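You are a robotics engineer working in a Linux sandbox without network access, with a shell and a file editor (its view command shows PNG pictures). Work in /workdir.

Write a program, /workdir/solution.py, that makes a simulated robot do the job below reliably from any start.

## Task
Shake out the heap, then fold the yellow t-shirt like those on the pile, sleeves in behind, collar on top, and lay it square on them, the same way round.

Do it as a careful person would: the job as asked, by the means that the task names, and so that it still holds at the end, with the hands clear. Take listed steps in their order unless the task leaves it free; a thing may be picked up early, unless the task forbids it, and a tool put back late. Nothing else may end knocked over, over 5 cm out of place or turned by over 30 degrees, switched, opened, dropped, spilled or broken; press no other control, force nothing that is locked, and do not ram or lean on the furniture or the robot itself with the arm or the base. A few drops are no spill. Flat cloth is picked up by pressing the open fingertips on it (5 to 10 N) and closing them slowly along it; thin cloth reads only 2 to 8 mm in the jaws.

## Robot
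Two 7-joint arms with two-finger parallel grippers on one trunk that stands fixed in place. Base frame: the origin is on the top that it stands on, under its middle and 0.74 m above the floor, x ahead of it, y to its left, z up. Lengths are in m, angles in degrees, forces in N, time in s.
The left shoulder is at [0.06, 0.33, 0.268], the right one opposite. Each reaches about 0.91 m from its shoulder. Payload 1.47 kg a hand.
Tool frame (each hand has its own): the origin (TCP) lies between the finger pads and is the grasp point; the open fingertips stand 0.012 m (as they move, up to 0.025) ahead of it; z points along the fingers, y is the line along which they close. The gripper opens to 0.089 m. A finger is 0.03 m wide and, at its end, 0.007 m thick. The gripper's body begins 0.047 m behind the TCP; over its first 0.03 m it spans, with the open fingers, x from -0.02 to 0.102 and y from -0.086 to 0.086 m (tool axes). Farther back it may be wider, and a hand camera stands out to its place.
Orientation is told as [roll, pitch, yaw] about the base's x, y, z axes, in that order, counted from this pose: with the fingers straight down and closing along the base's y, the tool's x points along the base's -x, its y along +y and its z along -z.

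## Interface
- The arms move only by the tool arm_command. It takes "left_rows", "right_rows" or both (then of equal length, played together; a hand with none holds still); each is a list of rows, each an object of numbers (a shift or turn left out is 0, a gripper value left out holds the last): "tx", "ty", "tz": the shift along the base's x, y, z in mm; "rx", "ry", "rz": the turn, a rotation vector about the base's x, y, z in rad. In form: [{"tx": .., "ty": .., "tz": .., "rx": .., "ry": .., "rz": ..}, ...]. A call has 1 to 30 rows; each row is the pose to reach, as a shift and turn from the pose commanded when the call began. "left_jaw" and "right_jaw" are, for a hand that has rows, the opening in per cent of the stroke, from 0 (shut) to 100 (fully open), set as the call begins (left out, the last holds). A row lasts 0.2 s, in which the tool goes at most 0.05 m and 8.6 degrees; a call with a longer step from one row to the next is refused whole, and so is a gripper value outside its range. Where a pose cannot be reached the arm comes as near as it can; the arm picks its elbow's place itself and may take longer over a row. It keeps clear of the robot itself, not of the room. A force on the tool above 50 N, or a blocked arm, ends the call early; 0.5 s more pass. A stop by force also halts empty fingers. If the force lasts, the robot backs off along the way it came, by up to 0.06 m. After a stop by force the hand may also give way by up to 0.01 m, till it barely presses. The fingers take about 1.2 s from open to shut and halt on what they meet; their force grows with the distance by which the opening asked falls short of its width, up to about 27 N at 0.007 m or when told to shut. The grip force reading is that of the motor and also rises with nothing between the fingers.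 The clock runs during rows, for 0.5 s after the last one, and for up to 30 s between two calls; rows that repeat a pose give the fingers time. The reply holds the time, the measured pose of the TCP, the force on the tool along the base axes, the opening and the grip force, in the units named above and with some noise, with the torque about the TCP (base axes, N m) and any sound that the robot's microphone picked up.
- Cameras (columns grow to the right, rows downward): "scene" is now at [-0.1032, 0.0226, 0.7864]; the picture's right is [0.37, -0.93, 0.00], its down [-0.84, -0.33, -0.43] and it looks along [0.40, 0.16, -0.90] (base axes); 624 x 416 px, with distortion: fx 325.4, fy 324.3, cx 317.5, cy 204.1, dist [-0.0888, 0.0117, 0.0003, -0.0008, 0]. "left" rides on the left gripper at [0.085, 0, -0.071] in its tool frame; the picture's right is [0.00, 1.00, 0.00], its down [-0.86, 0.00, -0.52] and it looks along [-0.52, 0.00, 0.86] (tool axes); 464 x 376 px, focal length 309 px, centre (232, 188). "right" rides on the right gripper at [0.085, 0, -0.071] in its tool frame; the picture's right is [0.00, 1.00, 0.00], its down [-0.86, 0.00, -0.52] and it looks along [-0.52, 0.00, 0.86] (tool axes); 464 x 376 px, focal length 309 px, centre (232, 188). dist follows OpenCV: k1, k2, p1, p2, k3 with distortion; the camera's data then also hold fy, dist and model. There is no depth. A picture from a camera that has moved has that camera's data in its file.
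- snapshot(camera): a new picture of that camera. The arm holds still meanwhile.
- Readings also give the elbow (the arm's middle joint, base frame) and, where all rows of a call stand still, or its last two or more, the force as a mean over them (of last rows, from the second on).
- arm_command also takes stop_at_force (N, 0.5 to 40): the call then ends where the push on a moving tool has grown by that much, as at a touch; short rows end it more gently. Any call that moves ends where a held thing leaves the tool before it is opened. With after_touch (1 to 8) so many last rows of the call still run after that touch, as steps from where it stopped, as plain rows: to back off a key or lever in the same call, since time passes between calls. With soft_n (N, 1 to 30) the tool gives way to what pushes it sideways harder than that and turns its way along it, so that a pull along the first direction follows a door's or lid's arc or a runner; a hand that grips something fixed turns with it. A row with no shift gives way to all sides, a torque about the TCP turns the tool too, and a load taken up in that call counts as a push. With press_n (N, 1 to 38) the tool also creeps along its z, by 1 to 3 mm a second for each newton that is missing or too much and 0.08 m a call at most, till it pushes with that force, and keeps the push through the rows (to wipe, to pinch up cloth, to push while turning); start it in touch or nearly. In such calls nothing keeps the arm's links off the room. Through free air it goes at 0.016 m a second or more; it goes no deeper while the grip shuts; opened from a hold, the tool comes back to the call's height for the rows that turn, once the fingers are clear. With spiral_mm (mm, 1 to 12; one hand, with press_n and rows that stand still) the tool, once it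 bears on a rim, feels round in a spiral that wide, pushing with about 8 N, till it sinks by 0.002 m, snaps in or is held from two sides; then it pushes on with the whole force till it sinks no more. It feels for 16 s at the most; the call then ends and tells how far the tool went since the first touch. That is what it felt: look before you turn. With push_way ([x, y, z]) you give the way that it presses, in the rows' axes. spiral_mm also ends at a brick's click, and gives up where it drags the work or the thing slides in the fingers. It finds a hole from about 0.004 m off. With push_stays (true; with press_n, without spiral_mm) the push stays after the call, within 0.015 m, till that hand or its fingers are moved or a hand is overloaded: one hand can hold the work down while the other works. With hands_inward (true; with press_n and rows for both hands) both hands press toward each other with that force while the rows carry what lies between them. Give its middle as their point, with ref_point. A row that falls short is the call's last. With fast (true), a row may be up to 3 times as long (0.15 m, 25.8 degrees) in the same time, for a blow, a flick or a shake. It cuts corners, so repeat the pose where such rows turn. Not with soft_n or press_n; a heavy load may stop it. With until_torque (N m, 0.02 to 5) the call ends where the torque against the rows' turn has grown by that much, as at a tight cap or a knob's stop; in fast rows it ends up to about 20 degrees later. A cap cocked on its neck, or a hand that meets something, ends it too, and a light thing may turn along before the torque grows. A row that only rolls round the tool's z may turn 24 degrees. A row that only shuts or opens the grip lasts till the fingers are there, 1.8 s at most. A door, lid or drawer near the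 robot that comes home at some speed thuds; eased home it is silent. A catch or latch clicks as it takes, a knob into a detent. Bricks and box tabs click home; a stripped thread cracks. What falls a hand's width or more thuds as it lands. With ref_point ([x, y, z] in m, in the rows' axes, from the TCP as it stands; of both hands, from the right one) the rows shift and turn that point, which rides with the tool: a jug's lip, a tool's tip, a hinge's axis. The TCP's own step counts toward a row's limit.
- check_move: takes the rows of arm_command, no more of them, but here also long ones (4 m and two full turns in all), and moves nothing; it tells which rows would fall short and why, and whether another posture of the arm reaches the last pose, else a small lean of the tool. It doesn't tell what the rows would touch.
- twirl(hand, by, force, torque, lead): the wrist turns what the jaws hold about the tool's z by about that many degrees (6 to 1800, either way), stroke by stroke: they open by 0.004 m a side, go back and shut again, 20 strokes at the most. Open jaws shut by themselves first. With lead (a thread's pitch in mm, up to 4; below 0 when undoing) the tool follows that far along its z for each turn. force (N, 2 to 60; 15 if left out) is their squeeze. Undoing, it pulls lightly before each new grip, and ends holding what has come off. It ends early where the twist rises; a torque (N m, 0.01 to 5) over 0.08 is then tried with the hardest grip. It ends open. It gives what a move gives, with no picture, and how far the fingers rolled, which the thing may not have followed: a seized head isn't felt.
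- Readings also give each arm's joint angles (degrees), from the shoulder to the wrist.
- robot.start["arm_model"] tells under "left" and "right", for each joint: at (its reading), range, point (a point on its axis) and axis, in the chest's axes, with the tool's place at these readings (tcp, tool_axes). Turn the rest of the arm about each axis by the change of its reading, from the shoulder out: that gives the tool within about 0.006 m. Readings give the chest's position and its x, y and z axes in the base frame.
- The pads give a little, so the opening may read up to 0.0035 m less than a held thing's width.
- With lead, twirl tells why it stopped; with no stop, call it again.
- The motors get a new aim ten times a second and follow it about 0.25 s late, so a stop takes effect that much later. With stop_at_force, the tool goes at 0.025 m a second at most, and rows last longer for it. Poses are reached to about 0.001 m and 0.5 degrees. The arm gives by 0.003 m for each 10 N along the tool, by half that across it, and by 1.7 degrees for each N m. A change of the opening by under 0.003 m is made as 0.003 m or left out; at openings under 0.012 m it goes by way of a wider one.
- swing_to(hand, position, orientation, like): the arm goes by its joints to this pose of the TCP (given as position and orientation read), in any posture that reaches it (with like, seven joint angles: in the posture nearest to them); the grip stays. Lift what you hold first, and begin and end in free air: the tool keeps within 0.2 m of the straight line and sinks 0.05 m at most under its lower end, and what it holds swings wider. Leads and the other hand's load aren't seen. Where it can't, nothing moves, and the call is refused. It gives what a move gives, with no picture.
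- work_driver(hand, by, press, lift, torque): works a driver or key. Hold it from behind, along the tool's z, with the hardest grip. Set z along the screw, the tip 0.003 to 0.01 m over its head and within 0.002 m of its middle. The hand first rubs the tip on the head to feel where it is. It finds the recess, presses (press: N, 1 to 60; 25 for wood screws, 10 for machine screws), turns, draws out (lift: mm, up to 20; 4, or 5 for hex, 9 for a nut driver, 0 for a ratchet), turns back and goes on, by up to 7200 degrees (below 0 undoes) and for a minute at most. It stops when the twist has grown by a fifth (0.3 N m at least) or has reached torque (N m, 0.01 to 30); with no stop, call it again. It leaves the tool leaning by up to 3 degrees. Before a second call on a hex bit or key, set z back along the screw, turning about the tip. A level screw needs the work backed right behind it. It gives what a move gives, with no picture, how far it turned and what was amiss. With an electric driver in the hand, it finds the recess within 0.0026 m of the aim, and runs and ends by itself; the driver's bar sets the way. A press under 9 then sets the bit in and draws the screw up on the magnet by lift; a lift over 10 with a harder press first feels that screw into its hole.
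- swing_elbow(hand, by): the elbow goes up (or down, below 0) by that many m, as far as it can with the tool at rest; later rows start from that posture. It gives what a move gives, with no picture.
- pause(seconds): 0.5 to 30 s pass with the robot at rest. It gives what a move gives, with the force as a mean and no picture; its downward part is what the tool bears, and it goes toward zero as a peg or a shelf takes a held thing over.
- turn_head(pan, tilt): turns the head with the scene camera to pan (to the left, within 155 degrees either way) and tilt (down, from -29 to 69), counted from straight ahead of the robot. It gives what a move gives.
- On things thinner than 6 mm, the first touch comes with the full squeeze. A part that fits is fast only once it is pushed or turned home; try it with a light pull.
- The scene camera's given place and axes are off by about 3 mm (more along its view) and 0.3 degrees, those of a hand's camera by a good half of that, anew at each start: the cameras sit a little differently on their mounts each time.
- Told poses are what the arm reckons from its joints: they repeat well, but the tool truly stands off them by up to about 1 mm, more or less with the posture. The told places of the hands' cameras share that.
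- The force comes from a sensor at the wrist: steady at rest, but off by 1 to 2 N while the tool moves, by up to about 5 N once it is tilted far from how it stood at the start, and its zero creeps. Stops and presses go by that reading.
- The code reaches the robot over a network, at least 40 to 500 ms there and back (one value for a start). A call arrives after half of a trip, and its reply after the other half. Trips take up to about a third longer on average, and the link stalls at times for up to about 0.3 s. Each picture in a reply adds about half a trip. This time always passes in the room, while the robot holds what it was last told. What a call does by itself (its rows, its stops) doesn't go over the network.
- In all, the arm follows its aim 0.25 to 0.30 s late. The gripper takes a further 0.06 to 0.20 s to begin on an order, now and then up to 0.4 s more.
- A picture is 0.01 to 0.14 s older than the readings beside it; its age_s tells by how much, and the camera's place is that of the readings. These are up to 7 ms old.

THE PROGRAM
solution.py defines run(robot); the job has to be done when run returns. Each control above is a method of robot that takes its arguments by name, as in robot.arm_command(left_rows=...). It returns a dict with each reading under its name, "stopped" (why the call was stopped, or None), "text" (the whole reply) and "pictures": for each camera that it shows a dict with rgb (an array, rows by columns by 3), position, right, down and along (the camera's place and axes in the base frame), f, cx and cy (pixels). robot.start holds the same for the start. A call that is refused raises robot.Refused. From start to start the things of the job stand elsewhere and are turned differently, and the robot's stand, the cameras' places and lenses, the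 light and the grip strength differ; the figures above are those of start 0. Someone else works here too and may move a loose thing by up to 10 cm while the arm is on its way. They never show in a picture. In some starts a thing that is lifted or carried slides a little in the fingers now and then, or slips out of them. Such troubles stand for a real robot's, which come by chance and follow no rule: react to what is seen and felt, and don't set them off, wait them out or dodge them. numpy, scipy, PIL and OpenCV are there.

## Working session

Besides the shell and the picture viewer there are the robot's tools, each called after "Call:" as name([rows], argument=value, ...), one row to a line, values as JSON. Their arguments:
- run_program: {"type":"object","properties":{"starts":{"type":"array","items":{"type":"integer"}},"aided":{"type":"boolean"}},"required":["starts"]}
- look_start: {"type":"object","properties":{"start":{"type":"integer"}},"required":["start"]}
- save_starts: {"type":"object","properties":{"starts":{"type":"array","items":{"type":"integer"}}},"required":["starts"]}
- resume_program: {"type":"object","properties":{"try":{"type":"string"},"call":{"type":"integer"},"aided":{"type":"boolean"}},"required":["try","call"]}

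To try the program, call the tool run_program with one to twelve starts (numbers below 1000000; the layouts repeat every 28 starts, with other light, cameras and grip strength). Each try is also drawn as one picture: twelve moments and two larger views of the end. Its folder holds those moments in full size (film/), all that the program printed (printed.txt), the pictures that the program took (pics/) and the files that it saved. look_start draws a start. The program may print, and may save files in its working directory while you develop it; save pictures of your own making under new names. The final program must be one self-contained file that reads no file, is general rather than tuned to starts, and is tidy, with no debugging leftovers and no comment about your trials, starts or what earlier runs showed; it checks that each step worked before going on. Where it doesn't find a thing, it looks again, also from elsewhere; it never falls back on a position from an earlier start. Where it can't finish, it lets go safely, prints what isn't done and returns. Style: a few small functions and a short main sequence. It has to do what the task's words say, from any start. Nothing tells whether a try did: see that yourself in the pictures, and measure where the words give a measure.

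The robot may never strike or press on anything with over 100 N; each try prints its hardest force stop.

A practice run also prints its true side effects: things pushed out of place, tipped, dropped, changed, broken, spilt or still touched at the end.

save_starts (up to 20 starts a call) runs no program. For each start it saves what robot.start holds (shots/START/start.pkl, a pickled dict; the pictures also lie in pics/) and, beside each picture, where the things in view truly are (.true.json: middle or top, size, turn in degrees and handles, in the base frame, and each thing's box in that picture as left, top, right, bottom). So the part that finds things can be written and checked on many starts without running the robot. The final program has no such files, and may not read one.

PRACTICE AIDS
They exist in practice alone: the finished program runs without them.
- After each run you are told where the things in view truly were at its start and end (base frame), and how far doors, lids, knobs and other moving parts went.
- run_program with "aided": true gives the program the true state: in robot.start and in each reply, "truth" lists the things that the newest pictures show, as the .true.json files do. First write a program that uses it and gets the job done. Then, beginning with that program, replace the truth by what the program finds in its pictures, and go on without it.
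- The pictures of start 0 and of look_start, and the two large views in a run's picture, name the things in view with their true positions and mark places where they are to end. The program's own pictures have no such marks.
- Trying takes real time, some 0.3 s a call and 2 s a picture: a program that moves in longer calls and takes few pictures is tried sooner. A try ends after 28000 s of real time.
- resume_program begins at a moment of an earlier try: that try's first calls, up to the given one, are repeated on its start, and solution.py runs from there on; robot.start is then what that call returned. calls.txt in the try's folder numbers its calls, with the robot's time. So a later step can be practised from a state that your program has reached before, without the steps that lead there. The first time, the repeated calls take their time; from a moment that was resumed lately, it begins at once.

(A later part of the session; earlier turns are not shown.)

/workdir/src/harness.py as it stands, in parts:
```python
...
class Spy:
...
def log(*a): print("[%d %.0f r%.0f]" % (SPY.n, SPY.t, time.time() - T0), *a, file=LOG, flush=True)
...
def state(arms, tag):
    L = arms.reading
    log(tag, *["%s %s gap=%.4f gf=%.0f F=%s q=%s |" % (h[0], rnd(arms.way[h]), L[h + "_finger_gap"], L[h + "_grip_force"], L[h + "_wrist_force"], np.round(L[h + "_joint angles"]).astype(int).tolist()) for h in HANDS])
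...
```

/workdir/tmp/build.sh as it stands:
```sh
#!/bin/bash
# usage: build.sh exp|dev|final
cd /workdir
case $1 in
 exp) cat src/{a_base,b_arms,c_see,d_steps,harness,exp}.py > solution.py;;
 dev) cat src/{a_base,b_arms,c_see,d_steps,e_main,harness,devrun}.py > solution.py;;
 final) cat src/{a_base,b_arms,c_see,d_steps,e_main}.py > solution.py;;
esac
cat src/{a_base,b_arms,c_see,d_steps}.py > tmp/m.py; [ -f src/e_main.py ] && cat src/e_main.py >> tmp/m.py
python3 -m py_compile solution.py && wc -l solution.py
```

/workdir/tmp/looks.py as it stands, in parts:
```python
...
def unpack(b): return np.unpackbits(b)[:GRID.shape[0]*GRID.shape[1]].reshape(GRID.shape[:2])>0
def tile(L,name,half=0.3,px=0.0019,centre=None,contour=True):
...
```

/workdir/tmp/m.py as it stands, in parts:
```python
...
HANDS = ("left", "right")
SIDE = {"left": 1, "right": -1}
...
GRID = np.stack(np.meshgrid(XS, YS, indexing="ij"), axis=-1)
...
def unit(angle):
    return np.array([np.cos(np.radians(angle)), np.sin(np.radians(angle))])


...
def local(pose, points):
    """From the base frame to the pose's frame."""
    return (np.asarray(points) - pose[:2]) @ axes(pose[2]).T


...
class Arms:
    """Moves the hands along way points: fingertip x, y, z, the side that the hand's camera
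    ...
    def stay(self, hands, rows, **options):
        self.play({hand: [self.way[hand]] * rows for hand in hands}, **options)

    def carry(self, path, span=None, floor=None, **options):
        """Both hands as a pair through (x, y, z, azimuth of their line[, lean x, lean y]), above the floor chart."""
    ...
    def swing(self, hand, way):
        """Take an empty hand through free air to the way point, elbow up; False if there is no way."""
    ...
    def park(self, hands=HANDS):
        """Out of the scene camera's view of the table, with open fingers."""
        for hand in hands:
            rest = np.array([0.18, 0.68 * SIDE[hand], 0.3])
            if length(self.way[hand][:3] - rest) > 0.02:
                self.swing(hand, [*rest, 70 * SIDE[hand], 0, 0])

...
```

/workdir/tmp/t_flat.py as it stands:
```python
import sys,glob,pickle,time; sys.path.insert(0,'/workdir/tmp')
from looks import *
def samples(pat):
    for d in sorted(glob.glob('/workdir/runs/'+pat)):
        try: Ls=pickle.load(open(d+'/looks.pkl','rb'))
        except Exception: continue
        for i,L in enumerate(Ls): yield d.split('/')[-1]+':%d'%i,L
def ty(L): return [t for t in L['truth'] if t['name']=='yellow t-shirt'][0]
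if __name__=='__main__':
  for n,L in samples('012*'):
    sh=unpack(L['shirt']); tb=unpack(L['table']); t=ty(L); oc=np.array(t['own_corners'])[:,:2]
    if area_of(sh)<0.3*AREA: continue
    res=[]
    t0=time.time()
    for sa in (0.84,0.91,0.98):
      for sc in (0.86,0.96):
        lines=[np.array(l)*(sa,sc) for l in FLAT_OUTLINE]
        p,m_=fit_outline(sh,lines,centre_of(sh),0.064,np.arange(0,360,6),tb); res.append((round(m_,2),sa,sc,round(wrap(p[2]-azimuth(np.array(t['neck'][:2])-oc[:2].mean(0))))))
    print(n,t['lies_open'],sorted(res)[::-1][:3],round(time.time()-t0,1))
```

View /workdir/tmp/a.png

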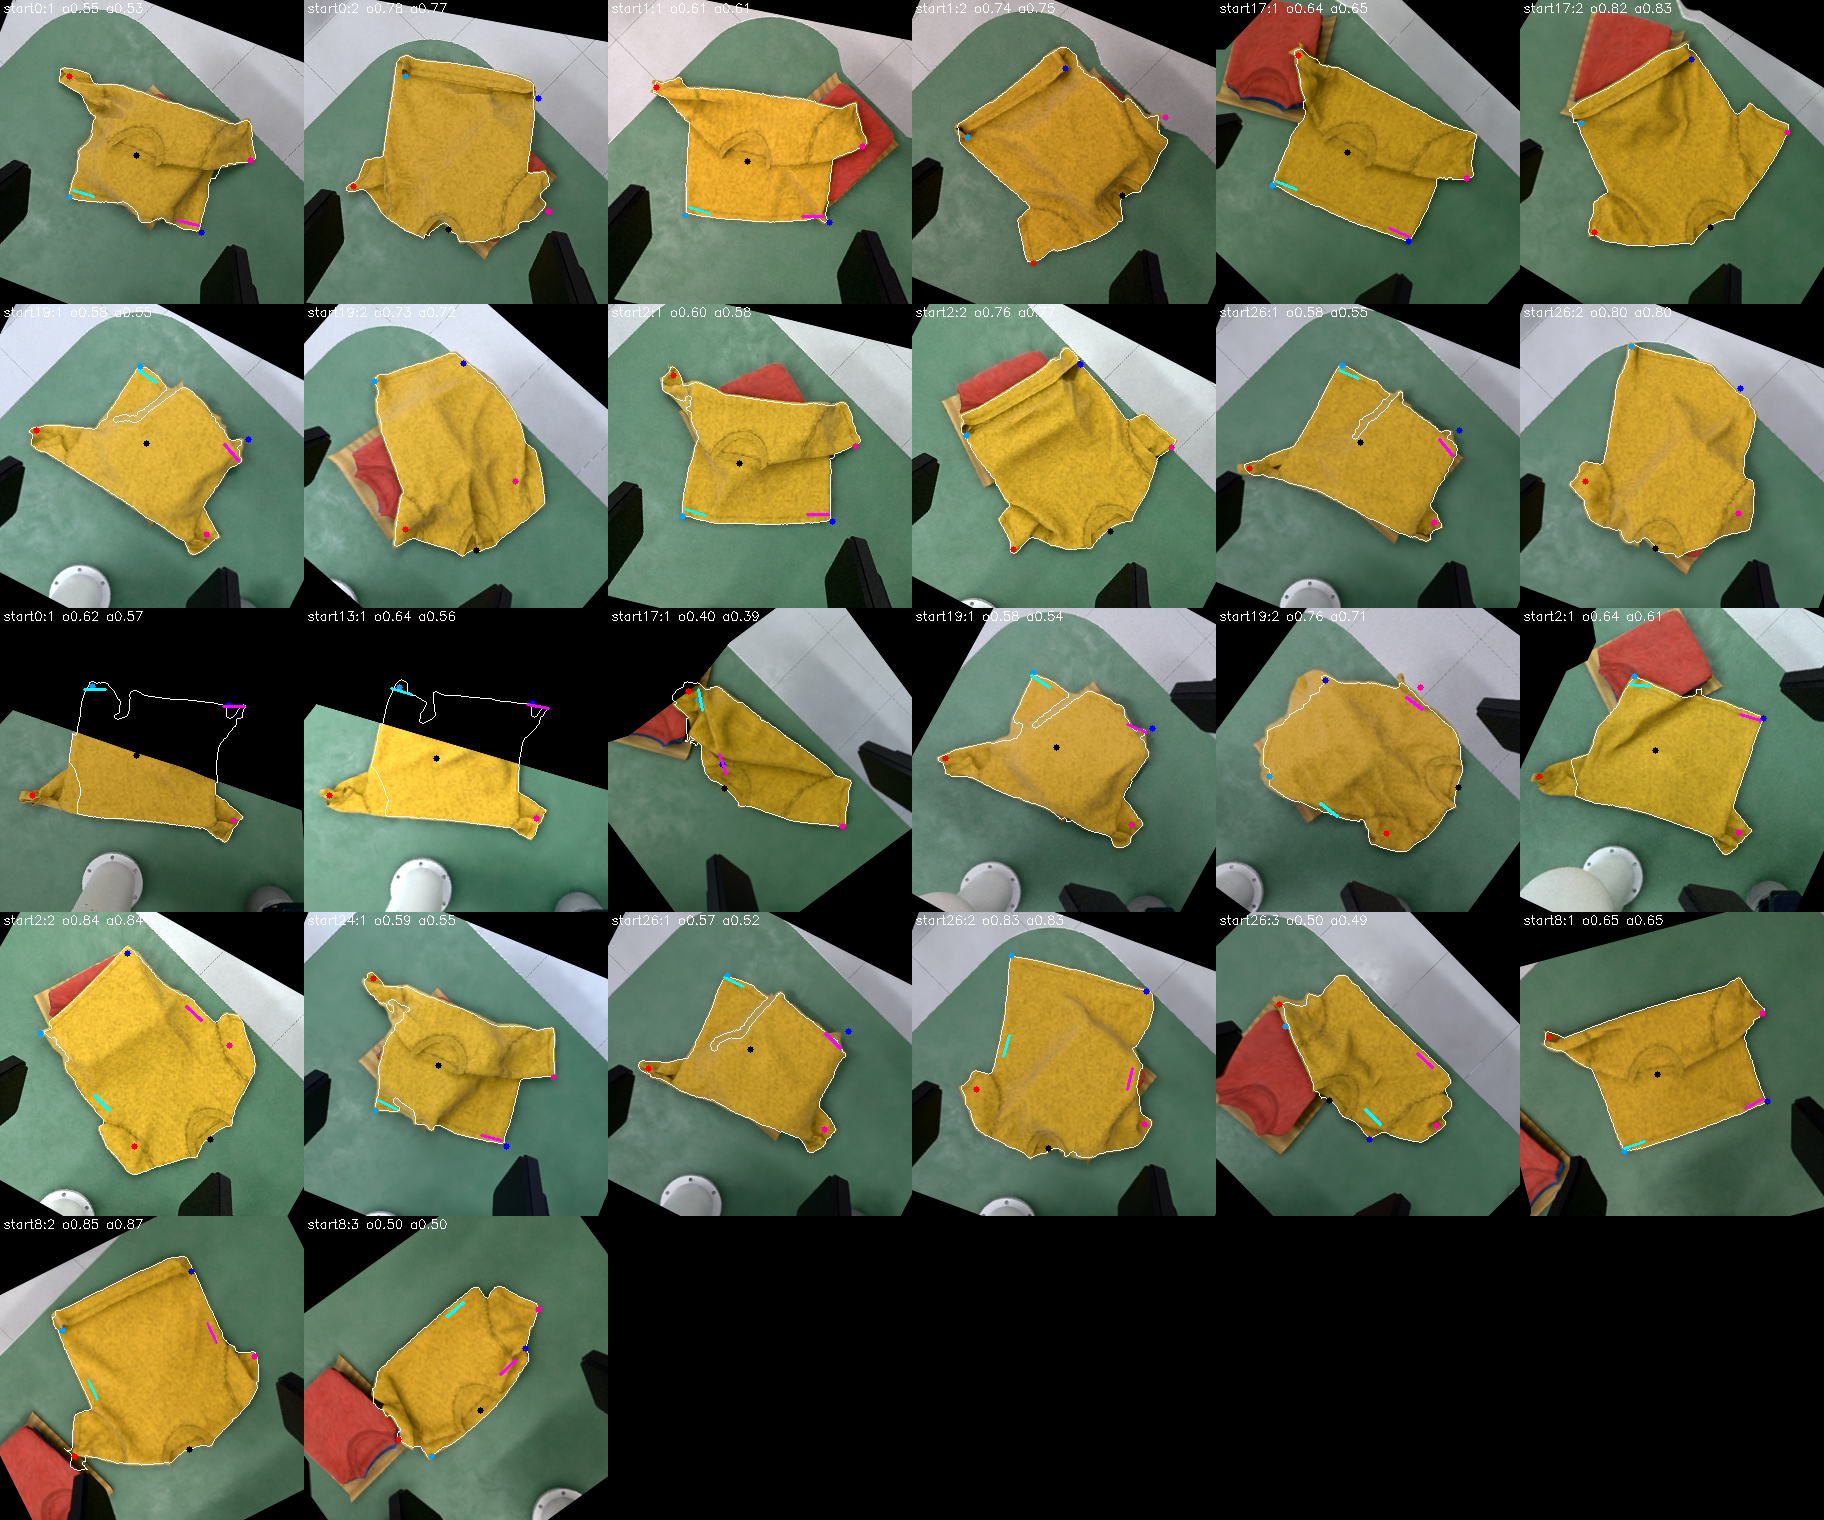

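View /workdir/tmp/b.png

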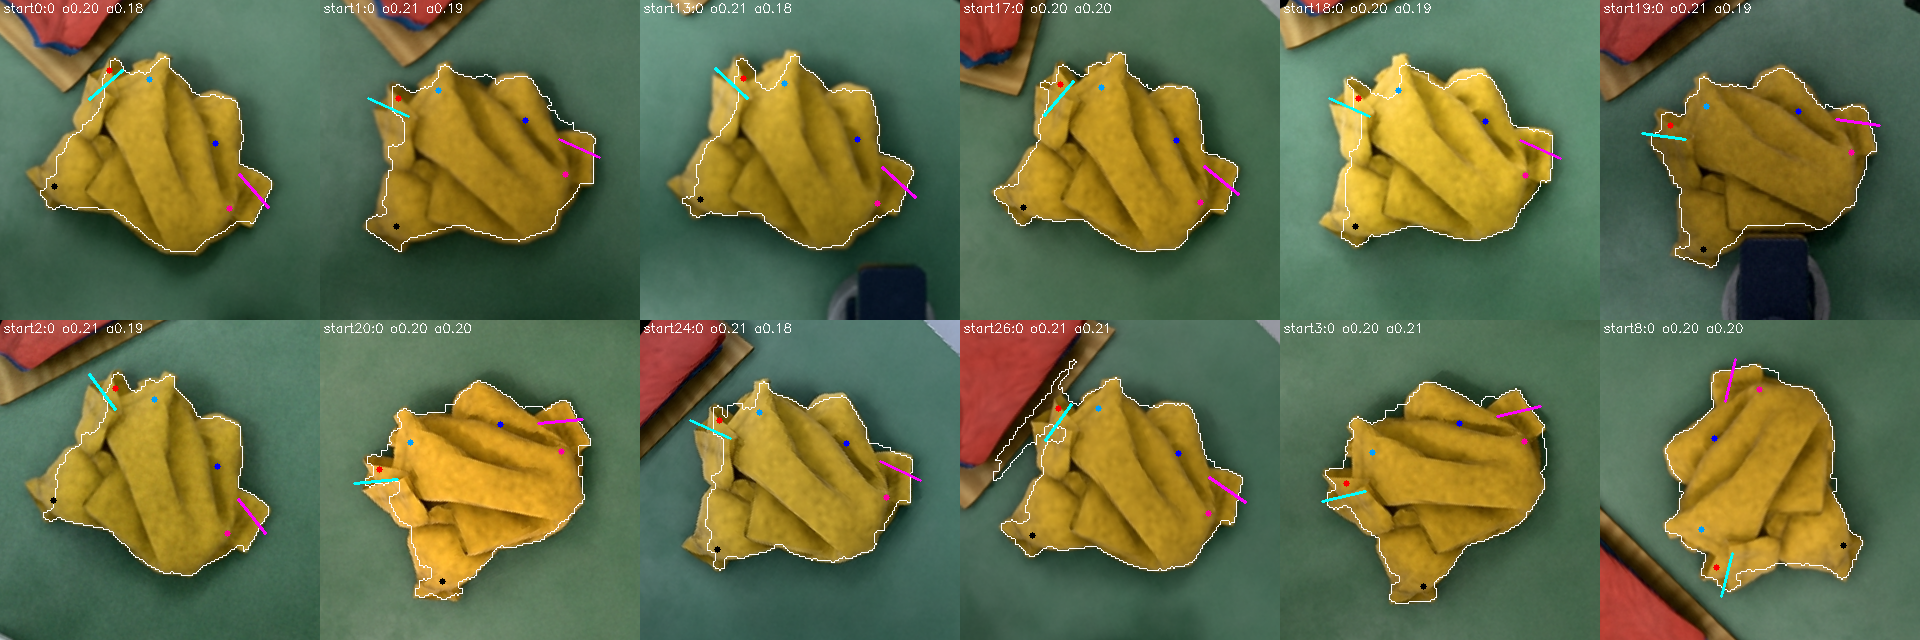

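```bash
cd /workdir; python3 - <<'E'
import pickle,json,numpy as np,sys
s=pickle.load(open('/workdir/shots/0/start.pkl','rb'))
for h in('left','right'):
    print(h,s['arm_model'][h]['range'])
print(s['arm_model']['left'])
L=json.load(open('/workdir/tmp/layouts.json'))
for k in range(28):
    l=L[str(k)]; cx,cy,a=l['table']
    if abs(np.degrees(a)-45)>5: continue
    A=np.array([np.cos(a),np.sin(a)]); B=np.array([np.sin(a),-np.cos(a)]); c=np.array([cx,cy]); p=np.array(l['pile'][:2])
    print(k,'edge b %.3f end a %.3f pile a %.3f b %.3f turn %.0f'%(c@B+0.4,c@A+0.6,p@A,p@B,l['pile'][2]-45))
E
python3 - <<'E'
import sys; sys.path.insert(0,'/workdir/tmp')
from t_flat import *
import matplotlib
E
```

```text
left [[-175.0, 175.0], [-116.0, 118.0], [-175.0, 175.0], [-3.0, 181.0], [-175.0, 175.0], [-95.0, 178.0], [-175.0, 175.0]]
right [[-175.0, 175.0], [-116.0, 118.0], [-175.0, 175.0], [-3.0, 181.0], [-175.0, 175.0], [-95.0, 178.0], [-175.0, 175.0]]
{'at': [-36.22, -34.98, 19.46, 133.14, 11.19, 80.5, 158.1], 'range': [[-175.0, 175.0], [-116.0, 118.0], [-175.0, 175.0], [-3.0, 181.0], [-175.0, 175.0], [-95.0, 178.0], [-175.0, 175.0]], 'point': [[0.06, 0.33, 0.0], [0.06, 0.33, 0.0], [-0.0755, 0.2307, 0.2401], [-0.0325, 0.2406, 0.2685], [0.2981, 0.3577, 0.2867], [0.2981, 0.3577, 0.2867], [0.3686, 0.386, 0.1896]], 'axis': [[0.0, 0.0, -1.0], [-0.5909, 0.8068, 0.0], [0.4625, 0.3388, -0.8193], [-0.337, 0.9219, 0.191], [-0.9147, -0.3686, 0.1658], [-0.3739, 0.9275, -0.0004], [0.0005, 0.0006, 1.0]], 'slides': [False, False, False, False, False, False, False], 'tcp': [0.3685, 0.3859, 0.0398], 'tool_axes': [[-1.0, -0.001, 0.0005], [-0.001, 1.0, -0.0006], [-0.0005, -0.0006, -1.0]]}
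0 edge b 0.376 end a 0.807 pile a 0.445 b 0.193 turn 4
1 edge b 0.430 end a 0.760 pile a 0.421 b 0.279 turn -1
2 edge b 0.376 end a 0.859 pile a 0.535 b 0.182 turn -16
4 edge b 0.425 end a 0.766 pile a 0.465 b 0.216 turn -20
6 edge b 0.425 end a 0.811 pile a 0.542 b 0.263 turn -9
7 edge b 0.526 end a 0.806 pile a 0.456 b 0.296 turn 10
10 edge b 0.372 end a 0.810 pile a 0.525 b 0.167 turn 9
11 edge b 0.426 end a 0.804 pile a 0.493 b 0.256 turn -2
12 edge b 0.469 end a 0.806 pile a 0.467 b 0.271 turn -2
13 edge b 0.377 end a 0.759 pile a 0.465 b 0.211 turn 1
14 edge b 0.522 end a 0.866 pile a 0.543 b 0.301 turn 1
15 edge b 0.422 end a 0.814 pile a 0.545 b 0.255 turn 8
17 edge b 0.473 end a 0.911 pile a 0.578 b 0.294 turn 31
18 edge b 0.429 end a 0.861 pile a 0.569 b 0.243 turn -18
19 edge b 0.373 end a 0.662 pile a 0.354 b 0.157 turn -8
21 edge b 0.525 end a 0.858 pile a 0.517 b 0.275 turn -12
22 edge b 0.418 end a 0.710 pile a 0.410 b 0.246 turn -22
24 edge b 0.424 end a 0.816 pile a 0.472 b 0.168 turn 0
25 edge b 0.426 end a 0.711 pile a 0.429 b 0.197 turn 26
26 edge b 0.374 end a 0.710 pile a 0.355 b 0.148 turn 6Traceback (most recent call last):
  File "<stdin>", line 3, in <module>
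ModuleNotFoundError: No module named 'matplotlib'
```

```bash
cd /workdir; python3 - <<'E'
import sys; sys.path.insert(0,'/workdir/tmp')
from t_flat import *
ims=[]
for n,L in samples('013*'):
    if n.split(':')[1]!='0' and n not in ('013_start19:1','013_start24:1','013_start26:1','013_start18:2','013_start18:4','013_start8:2'): continue
    if n.split(':')[1]=='0' and n[9:-2] not in ('0','26','24','17','2','19'): continue
    im=tile(L,n[4:],half=0.2,px=0.0013,contour=False); v=cv2.GaussianBlur(im.astype(np.float32),(0,0),1)+1
    b,g,r=np.moveaxis(v,-1,0); hue=(g-b)/np.maximum(r-b,1); sat=b/r
    H=cv2.applyColorMap(np.clip((hue-0.5)/0.5*255,0,255).astype(np.uint8),cv2.COLORMAP_JET); S=cv2.applyColorMap(np.clip(sat/0.6*255,0,255).astype(np.uint8),cv2.COLORMAP_JET)
    ims.append(np.vstack([im,H,S]))
cv2.imwrite('tmp/a.png',np.vstack([np.hstack(ims[:6]),np.hstack(ims[6:12])]))
E
```

```text
(no output)
```

View /workdir/tmp/a.png

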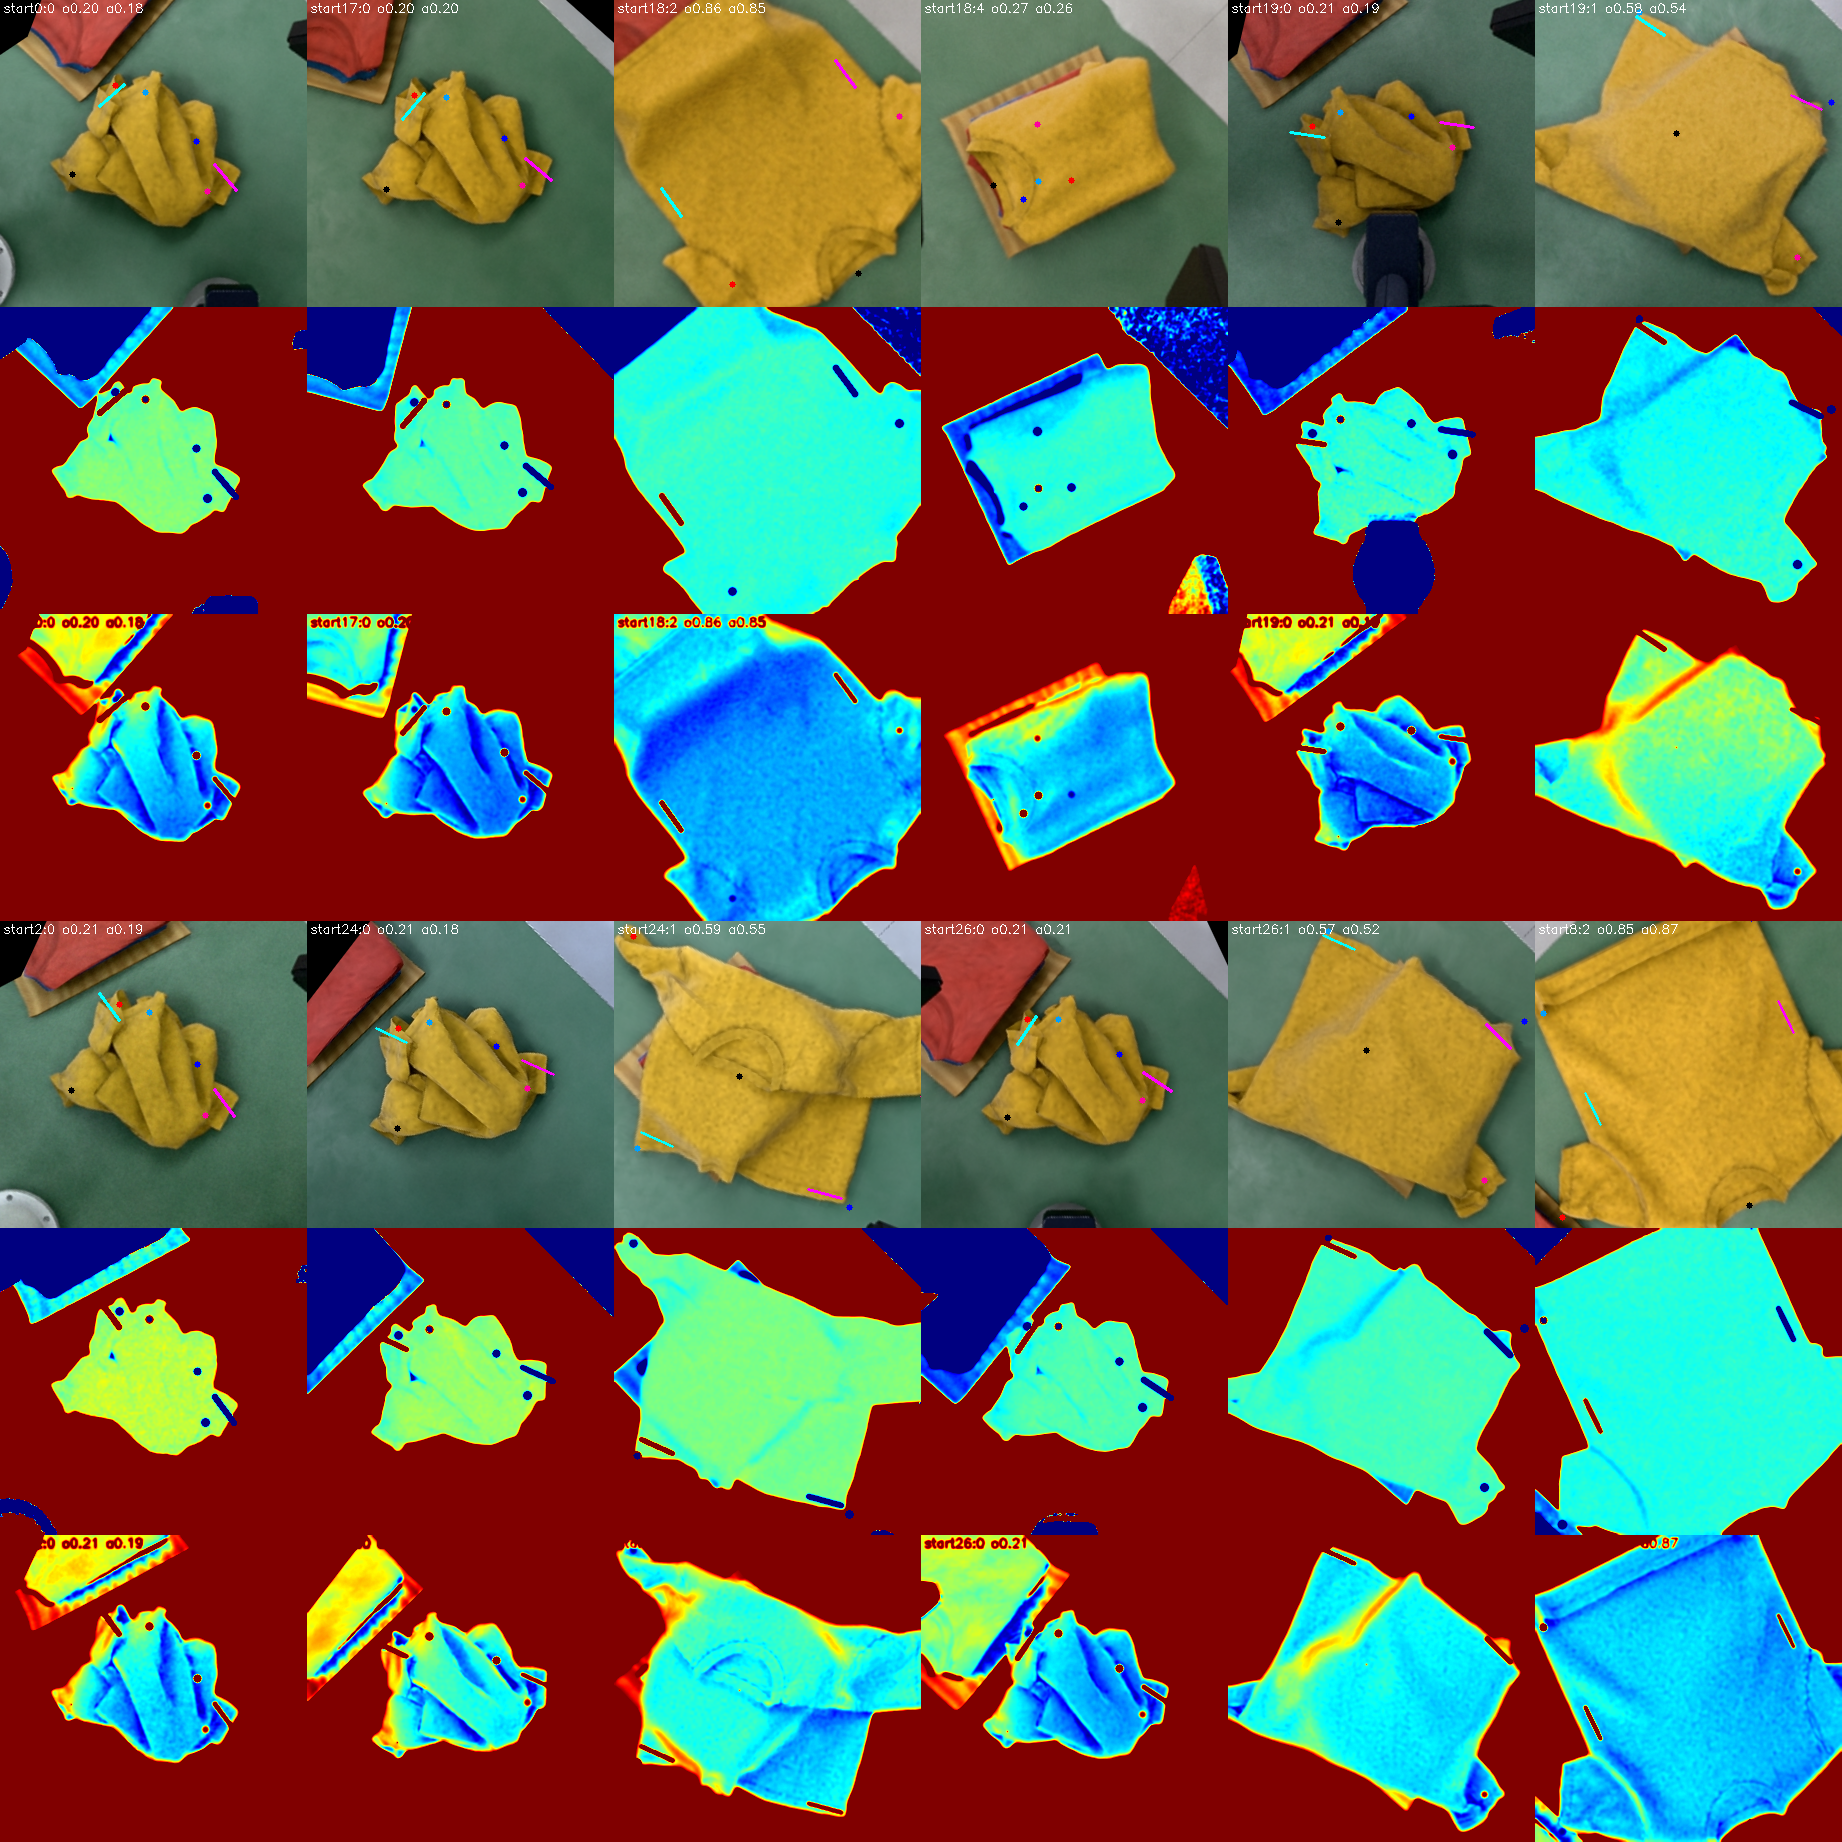

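```bash
cd /workdir; cat > src/exp.py <<'E'

def main(robot):
    arms = Arms(robot); arms.park()
    A, B = unit(45), unit(-45)
    for lean_dir, lean in ((180, 30), (225, 30), (180, 45), (180, 0)):
        for a, b, dl in ((0.1, 0.23, 0), (0.05, 0.25, 0), (0.0, 0.27, 5), (-0.05, 0.29, 10), (-0.05, 0.25, 0)):
            arms.park()
            for h in HANDS:
                log("swing", arms.swing(h, [*np.array([0.38, -0.02]) + SIDE[h] * unit(110) * 0.14, 0.45, 20, 0, 0]))
            arms.stay(HANDS, 1, jaw=0)
            tag = "lean %d/%d a %.2f b %.2f" % (lean, lean_dir, a, b)
            try:
                c = a * A + b * B; way = unit(45 + dl)
                arms.carry([[*c + way * 0.2, 0.45, 135 + dl, *unit(lean_dir) * lean], [*c, 0.45, 135 + dl, *unit(lean_dir) * lean]])
                state(arms, "START OK " + tag)
                arms.carry([[*c + way * 0.25, 0.2, 135 + dl]])
                state(arms, "END OK " + tag)
            except Setback:
                state(arms, "FAILED " + tag)
def run(robot):
    global SPY
    SPY = Spy(robot)
    try: main(SPY)
    except (Setback, robot.Refused) as e:
        log(traceback.format_exc()); print("aborted", repr(e))
E
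bash tmp/build.sh exp; python3 tmp/fake.py 3; tail -3 /tmp/log.txt | cut -c1-300
```

```text
788 solution.py
[137 130 r1] swing True
[139 134 r1] START OK lean 0/180 a -0.05 b 0.25 l [0.042, -0.113, 0.45, 45.0, 0.0, 0.0] gap=0.0030 gf=0 F=[0.0, 0.0, 0.0] q=[39, 0, 0, 100, 0, 80, 137] | r [0.24, -0.311, 0.45, 45.0, 0.0, 0.0] gap=0.0030 gf=0 F=[0.0, 0.0, 0.0] q=[26, 0, 0, 100, 0, 80, -40] |
[140 137 r1] END OK lean 0/180 a -0.05 b 0.25 l [0.219, 0.064, 0.2, 45.0, 0.0, 0.0] gap=0.0030 gf=0 F=[0.0, 0.0, 0.0] q=[39, 0, 0, 100, 0, 80, 104] | r [0.417, -0.134, 0.2, 45.0, 0.0, 0.0] gap=0.0030 gf=0 F=[0.0, 0.0, 0.0] q=[26, 0, 0, 100, 0, 80, -16] |
```

Call:
run_program(starts=[3], aided=true)

```text
start 3: the program ran to its end; ended at 442 s after 140 calls; force stops 0; side effects: none; picture: runs/015_start3/film.png
truly, at the start (base frame, m): yellow t-shirt middle [0.437, -0.016, 0.028], its own corners (two of the hem, then the upper outer ends) [[0.5, -0.033, 0.002], [0.471, 0.054, 0.002], [0.44, 0.08, 0.001], [0.482, -0.098, 0.001]], the middle of its top edge [0.337, 0.003, 0.002], 20% lying open; folded red t-shirt middle [0.459, 0.33, 0.039], turned 109.0 degrees; folded blue t-shirt middle [0.446, 0.331, 0.018], turned 107.0 degrees; bamboo board middle [0.451, 0.331, 0.004], turned 108.0 degrees
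truly, at the end (base frame, m): yellow t-shirt middle [0.437, -0.016, 0.028], its own corners (two of the hem, then the upper outer ends) [[0.5, -0.033, 0.002], [0.471, 0.054, 0.002], [0.44, 0.08, 0.001], [0.482, -0.098, 0.001]], the middle of its top edge [0.337, 0.003, 0.002], 20% lying open; folded red t-shirt middle [0.459, 0.33, 0.039], turned 109.0 degrees; folded blue t-shirt middle [0.446, 0.331, 0.018], turned 107.0 degrees; bamboo board middle [0.451, 0.331, 0.004], turned 108.0 degrees
```

```bash
cd /workdir; grep -v "swing True" runs/015_start3/log.txt | sed -E 's/gap=[0-9.]+ gf=[0-9]+ F=\[[^]]*\] //g' | cut -c1-330
```

```text
[6 21 r18] START OK lean 30/180 a 0.10 b 0.23 l [0.134, 0.007, 0.45, 45.317, -30.0, 0.0] q=[38, -13, 13, 92, 29, 118, 106] | r [0.332, -0.191, 0.45, 44.917, -30.0, 0.0] q=[15, 0, 3, 76, 12, 132, -22] |
[7 24 r21] END OK lean 30/180 a 0.10 b 0.23 l [0.311, 0.184, 0.2, 45.317, 0.0, 0.0] q=[30, -36, 0, 149, 0, 67, 75] | r [0.509, -0.014, 0.2, 44.917, 0.0, 0.0] q=[26, 16, 11, 98, -3, 66, -8] |
[13 43 r41] START OK lean 30/180 a 0.05 b 0.25 l [0.114, -0.043, 0.45, 44.761, -30.0, 0.0] q=[43, -7, 16, 87, 30, 113, 112] | r [0.311, -0.24, 0.45, 44.96, -30.0, 0.0] q=[16, -7, -3, 84, 8, 132, -28] |
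[14 46 r44] END OK lean 30/180 a 0.05 b 0.25 l [0.29, 0.134, 0.2, 44.761, 0.0, 0.0] q=[33, -34, 6, 148, 4, 66, 81] | r [0.488, -0.063, 0.2, 44.96, 0.0, 0.0] q=[24, 7, 8, 110, -1, 64, -12] |
[20 66 r63] START OK lean 30/180 a 0.00 b 0.27 l [0.084, -0.101, 0.45, 49.97, -30.0, 0.0] q=[46, 2, 22, 79, 29, 109, 126] | r [0.298, -0.281, 0.45, 49.47, -30.0, 0.0] q=[11, -11, -4, 87, 4, 133, -40] |
[21 70 r66] END OK lean 30/180 a 0.00 b 0.27 l [0.245, 0.09, 0.2, 49.97, 0.0, 0.0] q=[38, -34, 12, 148, 8, 66, 95] | r [0.459, -0.089, 0.2, 49.47, 0.0, 0.0] q=[20, 0, 11, 118, 0, 62, -19] |
[27 90 r84] START OK lean 30/180 a -0.05 b 0.29 l [0.055, -0.16, 0.45, 55.282, -30.0, 0.0] q=[52, 13, 27, 67, 25, 106, 140] | r [0.285, -0.321, 0.45, 54.682, -30.0, 0.0] q=[11, -14, -8, 90, 0, 134, -50] |
[28 94 r88] END OK lean 30/180 a -0.05 b 0.29 l [0.198, 0.045, 0.2, 55.282, 0.0, 0.0] q=[44, -32, 17, 145, 10, 66, 110] | r [0.428, -0.116, 0.2, 54.682, 0.0, 0.0] q=[19, -8, 11, 126, 2, 62, -26] |
[34 113 r105] START OK lean 30/180 a -0.05 b 0.25 l [0.042, -0.113, 0.45, 45.225, -30.0, 0.0] q=[48, 1, 26, 80, 30, 106, 126] | r [0.24, -0.311, 0.45, 44.925, -30.0, 0.0] q=[13, -22, -7, 97, 2, 135, -37] |
[35 117 r108] END OK lean 30/180 a -0.05 b 0.25 l [0.219, 0.064, 0.2, 45.225, 0.0, 0.0] q=[41, -33, 16, 146, 10, 66, 96] | r [0.417, -0.134, 0.2, 44.925, 0.0, 0.0] q=[20, -11, 8, 130, 2, 62, -18] |
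[41 136 r125] START OK lean 30/225 a 0.10 b 0.23 l [0.135, 0.007, 0.45, 44.904, -21.213, -21.213] q=[34, -34, 10, 112, 36, 100, 94] | r [0.332, -0.191, 0.45, 45.104, -21.213, -21.213] q=[27, 1, 7, 74, -8, 134, -15] |
[42 139 r128] END OK lean 30/225 a 0.10 b 0.23 l [0.311, 0.183, 0.2, 44.904, 0.0, 0.0] q=[22, -36, 7, 149, 4, 67, 71] | r [0.509, -0.014, 0.2, 45.104, 0.0, 0.0] q=[27, 15, 9, 98, -2, 67, -8] |
[48 159 r145] START OK lean 30/225 a 0.05 b 0.25 l [0.114, -0.043, 0.45, 44.888, -21.213, -21.213] q=[38, -29, 15, 109, 37, 94, 100] | r [0.311, -0.24, 0.45, 44.988, -21.213, -21.213] q=[26, -8, 3, 85, -10, 132, -21] |
[49 162 r148] END OK lean 30/225 a 0.05 b 0.25 l [0.29, 0.134, 0.2, 44.888, 0.0, 0.0] q=[26, -34, 12, 148, 8, 66, 78] | r [0.487, -0.063, 0.2, 44.988, 0.0, 0.0] q=[27, 6, 5, 110, 0, 64, -13] |
[55 180 r164] START OK lean 30/225 a 0.00 b 0.27 l [0.084, -0.101, 0.45, 49.662, -21.213, -21.213] q=[39, -23, 23, 104, 38, 88, 112] | r [0.298, -0.281, 0.45, 49.862, -21.213, -21.213] q=[21, -14, 3, 90, -12, 131, -32] |
[56 184 r166] END OK lean 30/225 a 0.00 b 0.27 l [0.245, 0.09, 0.2, 49.662, 0.0, 0.0] q=[30, -36, 19, 148, 12, 67, 91] | r [0.458, -0.089, 0.2, 49.862, 0.0, 0.0] q=[24, 0, 7, 118, 0, 62, -19] |
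[62 203 r185] START OK lean 30/225 a -0.05 b 0.29 l [0.055, -0.16, 0.45, 55.164, -21.213, -21.213] q=[40, -14, 32, 97, 34, 82, 125] | r [0.284, -0.32, 0.45, 55.064, -21.213, -21.213] q=[20, -20, 0, 96, -16, 130, -42] |
[63 207 r188] END OK lean 30/225 a -0.05 b 0.29 l [0.199, 0.044, 0.2, 55.164, 0.0, 0.0] q=[34, -34, 26, 145, 16, 67, 105] | r [0.427, -0.116, 0.2, 55.064, 0.0, 0.0] q=[24, -8, 6, 126, 1, 62, -25] |
[69 226 r209] START OK lean 30/225 a -0.05 b 0.25 l [0.043, -0.113, 0.45, 45.188, -21.213, -21.213] q=[40, -24, 27, 105, 39, 85, 112] | r [0.24, -0.311, 0.45, 45.388, -21.213, -21.213] q=[24, -25, 0, 100, -14, 132, -27] |
[70 229 r212] END OK lean 30/225 a -0.05 b 0.25 l [0.22, 0.063, 0.2, 45.188, 0.0, 0.0] q=[32, -35, 24, 146, 15, 67, 91] | r [0.417, -0.134, 0.2, 45.388, 0.0, 0.0] q=[26, -12, 2, 130, 1, 62, -17] |
[76 249 r231] START OK lean 45/180 a 0.10 b 0.23 l [0.135, 0.007, 0.45, 45.443, -45.0, 0.0] q=[40, -7, 7, 93, 38, 123, 104] | r [0.332, -0.19, 0.45, 45.243, -45.0, 0.0] q=[13, 11, 2, 68, 18, 144, -20] |
[77 251 r234] END OK lean 45/180 a 0.10 b 0.23 l [0.312, 0.183, 0.2, 45.443, 0.0, 0.0] q=[30, -36, 1, 150, 0, 67, 75] | r [0.509, -0.014, 0.2, 45.243, 0.0, 0.0] q=[28, 16, 8, 98, -2, 67, -8] |
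[83 269 r250] START OK lean 45/180 a 0.05 b 0.25 l [0.113, -0.043, 0.45, 44.884, -45.0, 0.0] q=[43, -2, 10, 88, 40, 118, 110] | r [0.311, -0.24, 0.45, 44.984, -45.0, 0.0] q=[9, 4, 0, 76, 12, 144, -28] |
[84 272 r252] END OK lean 45/180 a 0.05 b 0.25 l [0.29, 0.134, 0.2, 44.884, 0.0, 0.0] q=[34, -34, 5, 148, 3, 66, 82] | r [0.488, -0.063, 0.2, 44.984, 0.0, 0.0] q=[21, 7, 11, 109, -1, 64, -12] |
[90 290 r268] START OK lean 45/180 a 0.00 b 0.27 l [0.084, -0.101, 0.45, 49.681, -45.0, 0.0] q=[47, 4, 15, 82, 42, 112, 122] | r [0.298, -0.281, 0.45, 49.981, -45.0, 0.0] q=[8, 0, -3, 80, 7, 144, -40] |
[91 293 r270] END OK lean 45/180 a 0.00 b 0.27 l [0.244, 0.091, 0.2, 49.681, 0.0, 0.0] q=[39, -34, 11, 148, 7, 66, 95] | r [0.459, -0.089, 0.2, 49.981, 0.0, 0.0] q=[19, 0, 12, 118, 0, 63, -19] |
[97 312 r285] START OK lean 45/180 a -0.05 b 0.29 l [0.055, -0.16, 0.45, 54.739, -45.0, 0.0] q=[51, 14, 20, 72, 40, 108, 134] | r [0.284, -0.321, 0.45, 54.739, -45.0, 0.0] q=[6, -3, -4, 84, 1, 144, -52] |
[98 316 r287] END OK lean 45/180 a -0.05 b 0.29 l [0.199, 0.045, 0.2, 54.739, 0.0, 0.0] q=[46, -31, 16, 145, 9, 65, 110] | r [0.428, -0.116, 0.2, 54.739, 0.0, 0.0] q=[16, -8, 13, 126, 2, 62, -26] |
[104 334 r303] START OK lean 45/180 a -0.05 b 0.25 l [0.043, -0.113, 0.45, 45.219, -45.0, 0.0] q=[49, 3, 19, 84, 42, 108, 121] | r [0.24, -0.311, 0.45, 45.219, -45.0, 0.0] q=[9, -12, -5, 93, 3, 144, -40] |
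[105 337 r305] END OK lean 45/180 a -0.05 b 0.25 l [0.219, 0.063, 0.2, 45.219, 0.0, 0.0] q=[42, -33, 15, 146, 9, 66, 96] | r [0.417, -0.134, 0.2, 45.219, 0.0, 0.0] q=[16, -12, 12, 130, 3, 62, -19] |
[111 355 r321] START OK lean 0/180 a 0.10 b 0.23 l [0.134, 0.007, 0.45, 44.794, 0.0, 0.0] q=[36, -26, 27, 97, 12, 106, 108] | r [0.332, -0.191, 0.45, 44.894, 0.0, 0.0] q=[26, -26, 0, 101, 0, 105, -18] |
[112 359 r325] END OK lean 0/180 a 0.10 b 0.23 l [0.311, 0.184, 0.2, 44.794, 0.0, 0.0] q=[28, -36, 2, 149, 1, 67, 74] | r [0.509, -0.014, 0.2, 44.894, 0.0, 0.0] q=[29, 15, 7, 98, -2, 66, -8] |
[118 377 r345] START OK lean 0/180 a 0.05 b 0.25 l [0.113, -0.042, 0.45, 44.785, 0.0, 0.0] q=[37, -17, 35, 89, 10, 104, 117] | r [0.311, -0.241, 0.45, 44.985, 0.0, 0.0] q=[24, -32, -3, 105, -2, 108, -23] |
[119 380 r348] END OK lean 0/180 a 0.05 b 0.25 l [0.29, 0.134, 0.2, 44.785, 0.0, 0.0] q=[33, -34, 7, 148, 4, 66, 82] | r [0.488, -0.064, 0.2, 44.985, 0.0, 0.0] q=[27, 7, 5, 109, -1, 64, -12] |
[125 399 r368] START OK lean 0/180 a 0.00 b 0.27 l [0.084, -0.101, 0.45, 49.891, 0.0, 0.0] q=[40, -3, 45, 78, 2, 104, 135] | r [0.298, -0.281, 0.45, 49.891, 0.0, 0.0] q=[24, -37, -6, 107, -4, 109, -32] |
[126 402 r371] END OK lean 0/180 a 0.00 b 0.27 l [0.245, 0.09, 0.2, 49.891, 0.0, 0.0] q=[36, -35, 14, 148, 9, 66, 94] | r [0.459, -0.089, 0.2, 49.891, 0.0, 0.0] q=[28, 0, 4, 118, 0, 62, -19] |
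[132 420 r387] START OK lean 0/180 a -0.05 b 0.29 l [0.056, -0.161, 0.45, 55.029, 0.0, 0.0] q=[53, 16, 51, 60, -13, 109, 154] | r [0.284, -0.32, 0.45, 55.129, 0.0, 0.0] q=[24, -39, -10, 107, -6, 113, -41] |
[133 424 r389] END OK lean 0/180 a -0.05 b 0.29 l [0.199, 0.044, 0.2, 55.029, 0.0, 0.0] q=[37, -33, 24, 145, 14, 66, 106] | r [0.427, -0.115, 0.2, 55.129, 0.0, 0.0] q=[28, -8, 2, 126, 0, 62, -25] |
[134 424 r390] REFUSED swing_to {'hand': 'left', 'position': [0.18, 0.68, 0.324], 'orientation': [0.0, -1.2722218725854067e-14, -109.99999999999997], 'like': [-71.07535558394876, 0.0, 0.0, 100.0, 0.0, 80.0, -1.075355583948749]} it found no way there; nothing moved
[139 439 r401] START OK lean 0/180 a -0.05 b 0.25 l [0.043, -0.113, 0.45, 45.133, 0.0, 0.0] q=[44, 0, 49, 75, 0, 104, 138] | r [0.24, -0.311, 0.45, 45.033, 0.0, 0.0] q=[25, -35, -10, 104, -3, 125, -29] |
[140 442 r404] END OK lean 0/180 a -0.05 b 0.25 l [0.219, 0.063, 0.2, 45.133, 0.0, 0.0] q=[38, -34, 19, 146, 11, 66, 94] | r [0.417, -0.134, 0.2, 45.033, 0.0, 0.0] q=[27, -12, 2, 130, 0, 62, -16] |
```

```bash
cd /workdir; python3 - <<'E'
import sys,re,ast; sys.path.insert(0,'/workdir/tmp')
from t_flat import *
for d in sorted(glob.glob('runs/013*')):
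    lines=open(d+'/log.txt').read().splitlines(); Ls=pickle.load(open(d+'/looks.pkl','rb')); plan=None; span=None
    for l in lines:
        if 'plan_lay ->' in l: plan=ast.literal_eval(l.split('-> ')[1])
        if 'hang_by_corners ->' in l: span=ast.literal_eval(l.split('-> ')[1])[2]
        m_=re.search(r'LOOK (\d)',l)
        if m_ and plan and int(m_[1])<4:
            i=int(m_[1]); t=ty(Ls[i]); P=np.array(plan[0]); pts=local(P,np.array(t['own_corners']+[t['neck']])[:,:2])*[plan[1],1]
            e=local(P,GRID[unpack(Ls[i]['shirt'])])*[plan[1],1]; e=e[np.abs(e[:,1])<0.1,0]
            print(i,d[8:].ljust(9),'s%+d'%plan[1],'span',span if i<3 else '', 'hem',np.round(pts[:2],3).tolist(),'neck',np.round(pts[4],3).tolist(),'ext %.3f %.3f'%(e.min(),e.max()))
E
```

```text
1 _start0   s-1 span 0.414 hem [[-0.256, -0.166], [-0.246, 0.121]] neck [-0.119, 0.006] ext -0.257 0.025
1 _start1   s+1 span 0.418 hem [[-0.234, -0.187], [-0.257, 0.125]] neck [-0.139, 0.014] ext -0.259 0.015
2 _start1   s+1 span 0.257 hem [[-0.011, -0.13], [-0.011, 0.147]] neck [-0.319, 0.014] ext -0.350 0.031
3 _start1   s+1 span  hem [[-0.191, -0.125], [-0.155, 0.175]] neck [-0.179, -0.012] ext -0.194 0.027
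1 _start13  s-1 span 0.404 hem [[-0.256, -0.161], [-0.24, 0.12]] neck [-0.107, 0.018] ext -0.251 0.031
1 _start17  s+1 span 0.386 hem [[-0.087, 0.054], [0.007, 0.164]] neck [-0.128, 0.027] ext -0.145 0.046
1 _start18  s-1 span 0.417 hem [[-0.26, -0.172], [-0.249, 0.141]] neck [-0.093, 0.01] ext -0.264 0.035
2 _start18  s+1 span 0.276 hem [[0.013, -0.136], [0.007, 0.122]] neck [-0.403, 0.01] ext -0.414 0.009
3 _start18  s+1 span  hem [[-0.164, -0.153], [-0.153, 0.148]] neck [-0.204, -0.011] ext -0.218 0.024
1 _start19  s-1 span 0.415 hem [[-0.232, -0.156], [-0.232, 0.119]] neck [-0.11, 0.01] ext -0.251 0.025
2 _start19  s+1 span 0.242 hem [[-0.052, -0.132], [-0.012, 0.099]] neck [-0.392, -0.015] ext -0.401 0.026
1 _start2   s-1 span 0.41 hem [[-0.247, -0.173], [-0.237, 0.112]] neck [-0.104, 0.018] ext -0.260 0.043
2 _start2   s+1 span 0.269 hem [[0.001, -0.116], [0.013, 0.132]] neck [-0.398, 0.037] ext -0.407 0.017
1 _start20  s+1 span 0.421 hem [[-0.241, -0.173], [-0.239, 0.144]] neck [-0.125, 0.016] ext -0.251 0.027
2 _start20  s+1 span 0.275 hem [[0.015, -0.149], [-0.002, 0.131]] neck [-0.36, 0.007] ext -0.373 0.045
3 _start20  s+1 span  hem [[-0.156, -0.14], [-0.146, 0.14]] neck [-0.174, 0.007] ext -0.185 0.048
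1 _start24  s+1 span 0.414 hem [[-0.239, -0.177], [-0.262, 0.108]] neck [-0.128, 0.015] ext -0.262 0.003
1 _start26  s-1 span 0.413 hem [[-0.234, -0.166], [-0.232, 0.115]] neck [-0.112, 0.005] ext -0.248 0.029
2 _start26  s+1 span 0.259 hem [[0.031, -0.139], [0.006, 0.154]] neck [-0.348, -0.059] ext -0.381 0.032
3 _start26  s+1 span  hem [[-0.174, -0.129], [-0.132, 0.163]] neck [-0.177, -0.01] ext -0.185 0.038
1 _start3   s+1 span 0.423 hem [[-0.237, -0.187], [-0.252, 0.113]] neck [-0.132, 0.014] ext -0.259 0.018
2 _start3   s+1 span 0.281 hem [[-0.004, -0.163], [-0.01, 0.132]] neck [-0.36, -0.011] ext -0.372 0.032
3 _start3   s+1 span  hem [[-0.181, -0.144], [-0.17, 0.152]] neck [-0.19, -0.016] ext -0.202 0.031
1 _start8   s+1 span 0.407 hem [[-0.246, -0.195], [-0.27, 0.121]] neck [-0.131, 0.012] ext -0.274 0.012
2 _start8   s+1 span 0.265 hem [[-0.014, -0.149], [-0.012, 0.148]] neck [-0.351, 0.011] ext -0.362 0.033
3 _start8   s+1 span  hem [[-0.155, -0.145], [-0.176, 0.156]] neck [-0.18, 0.014] ext -0.197 0.031
```

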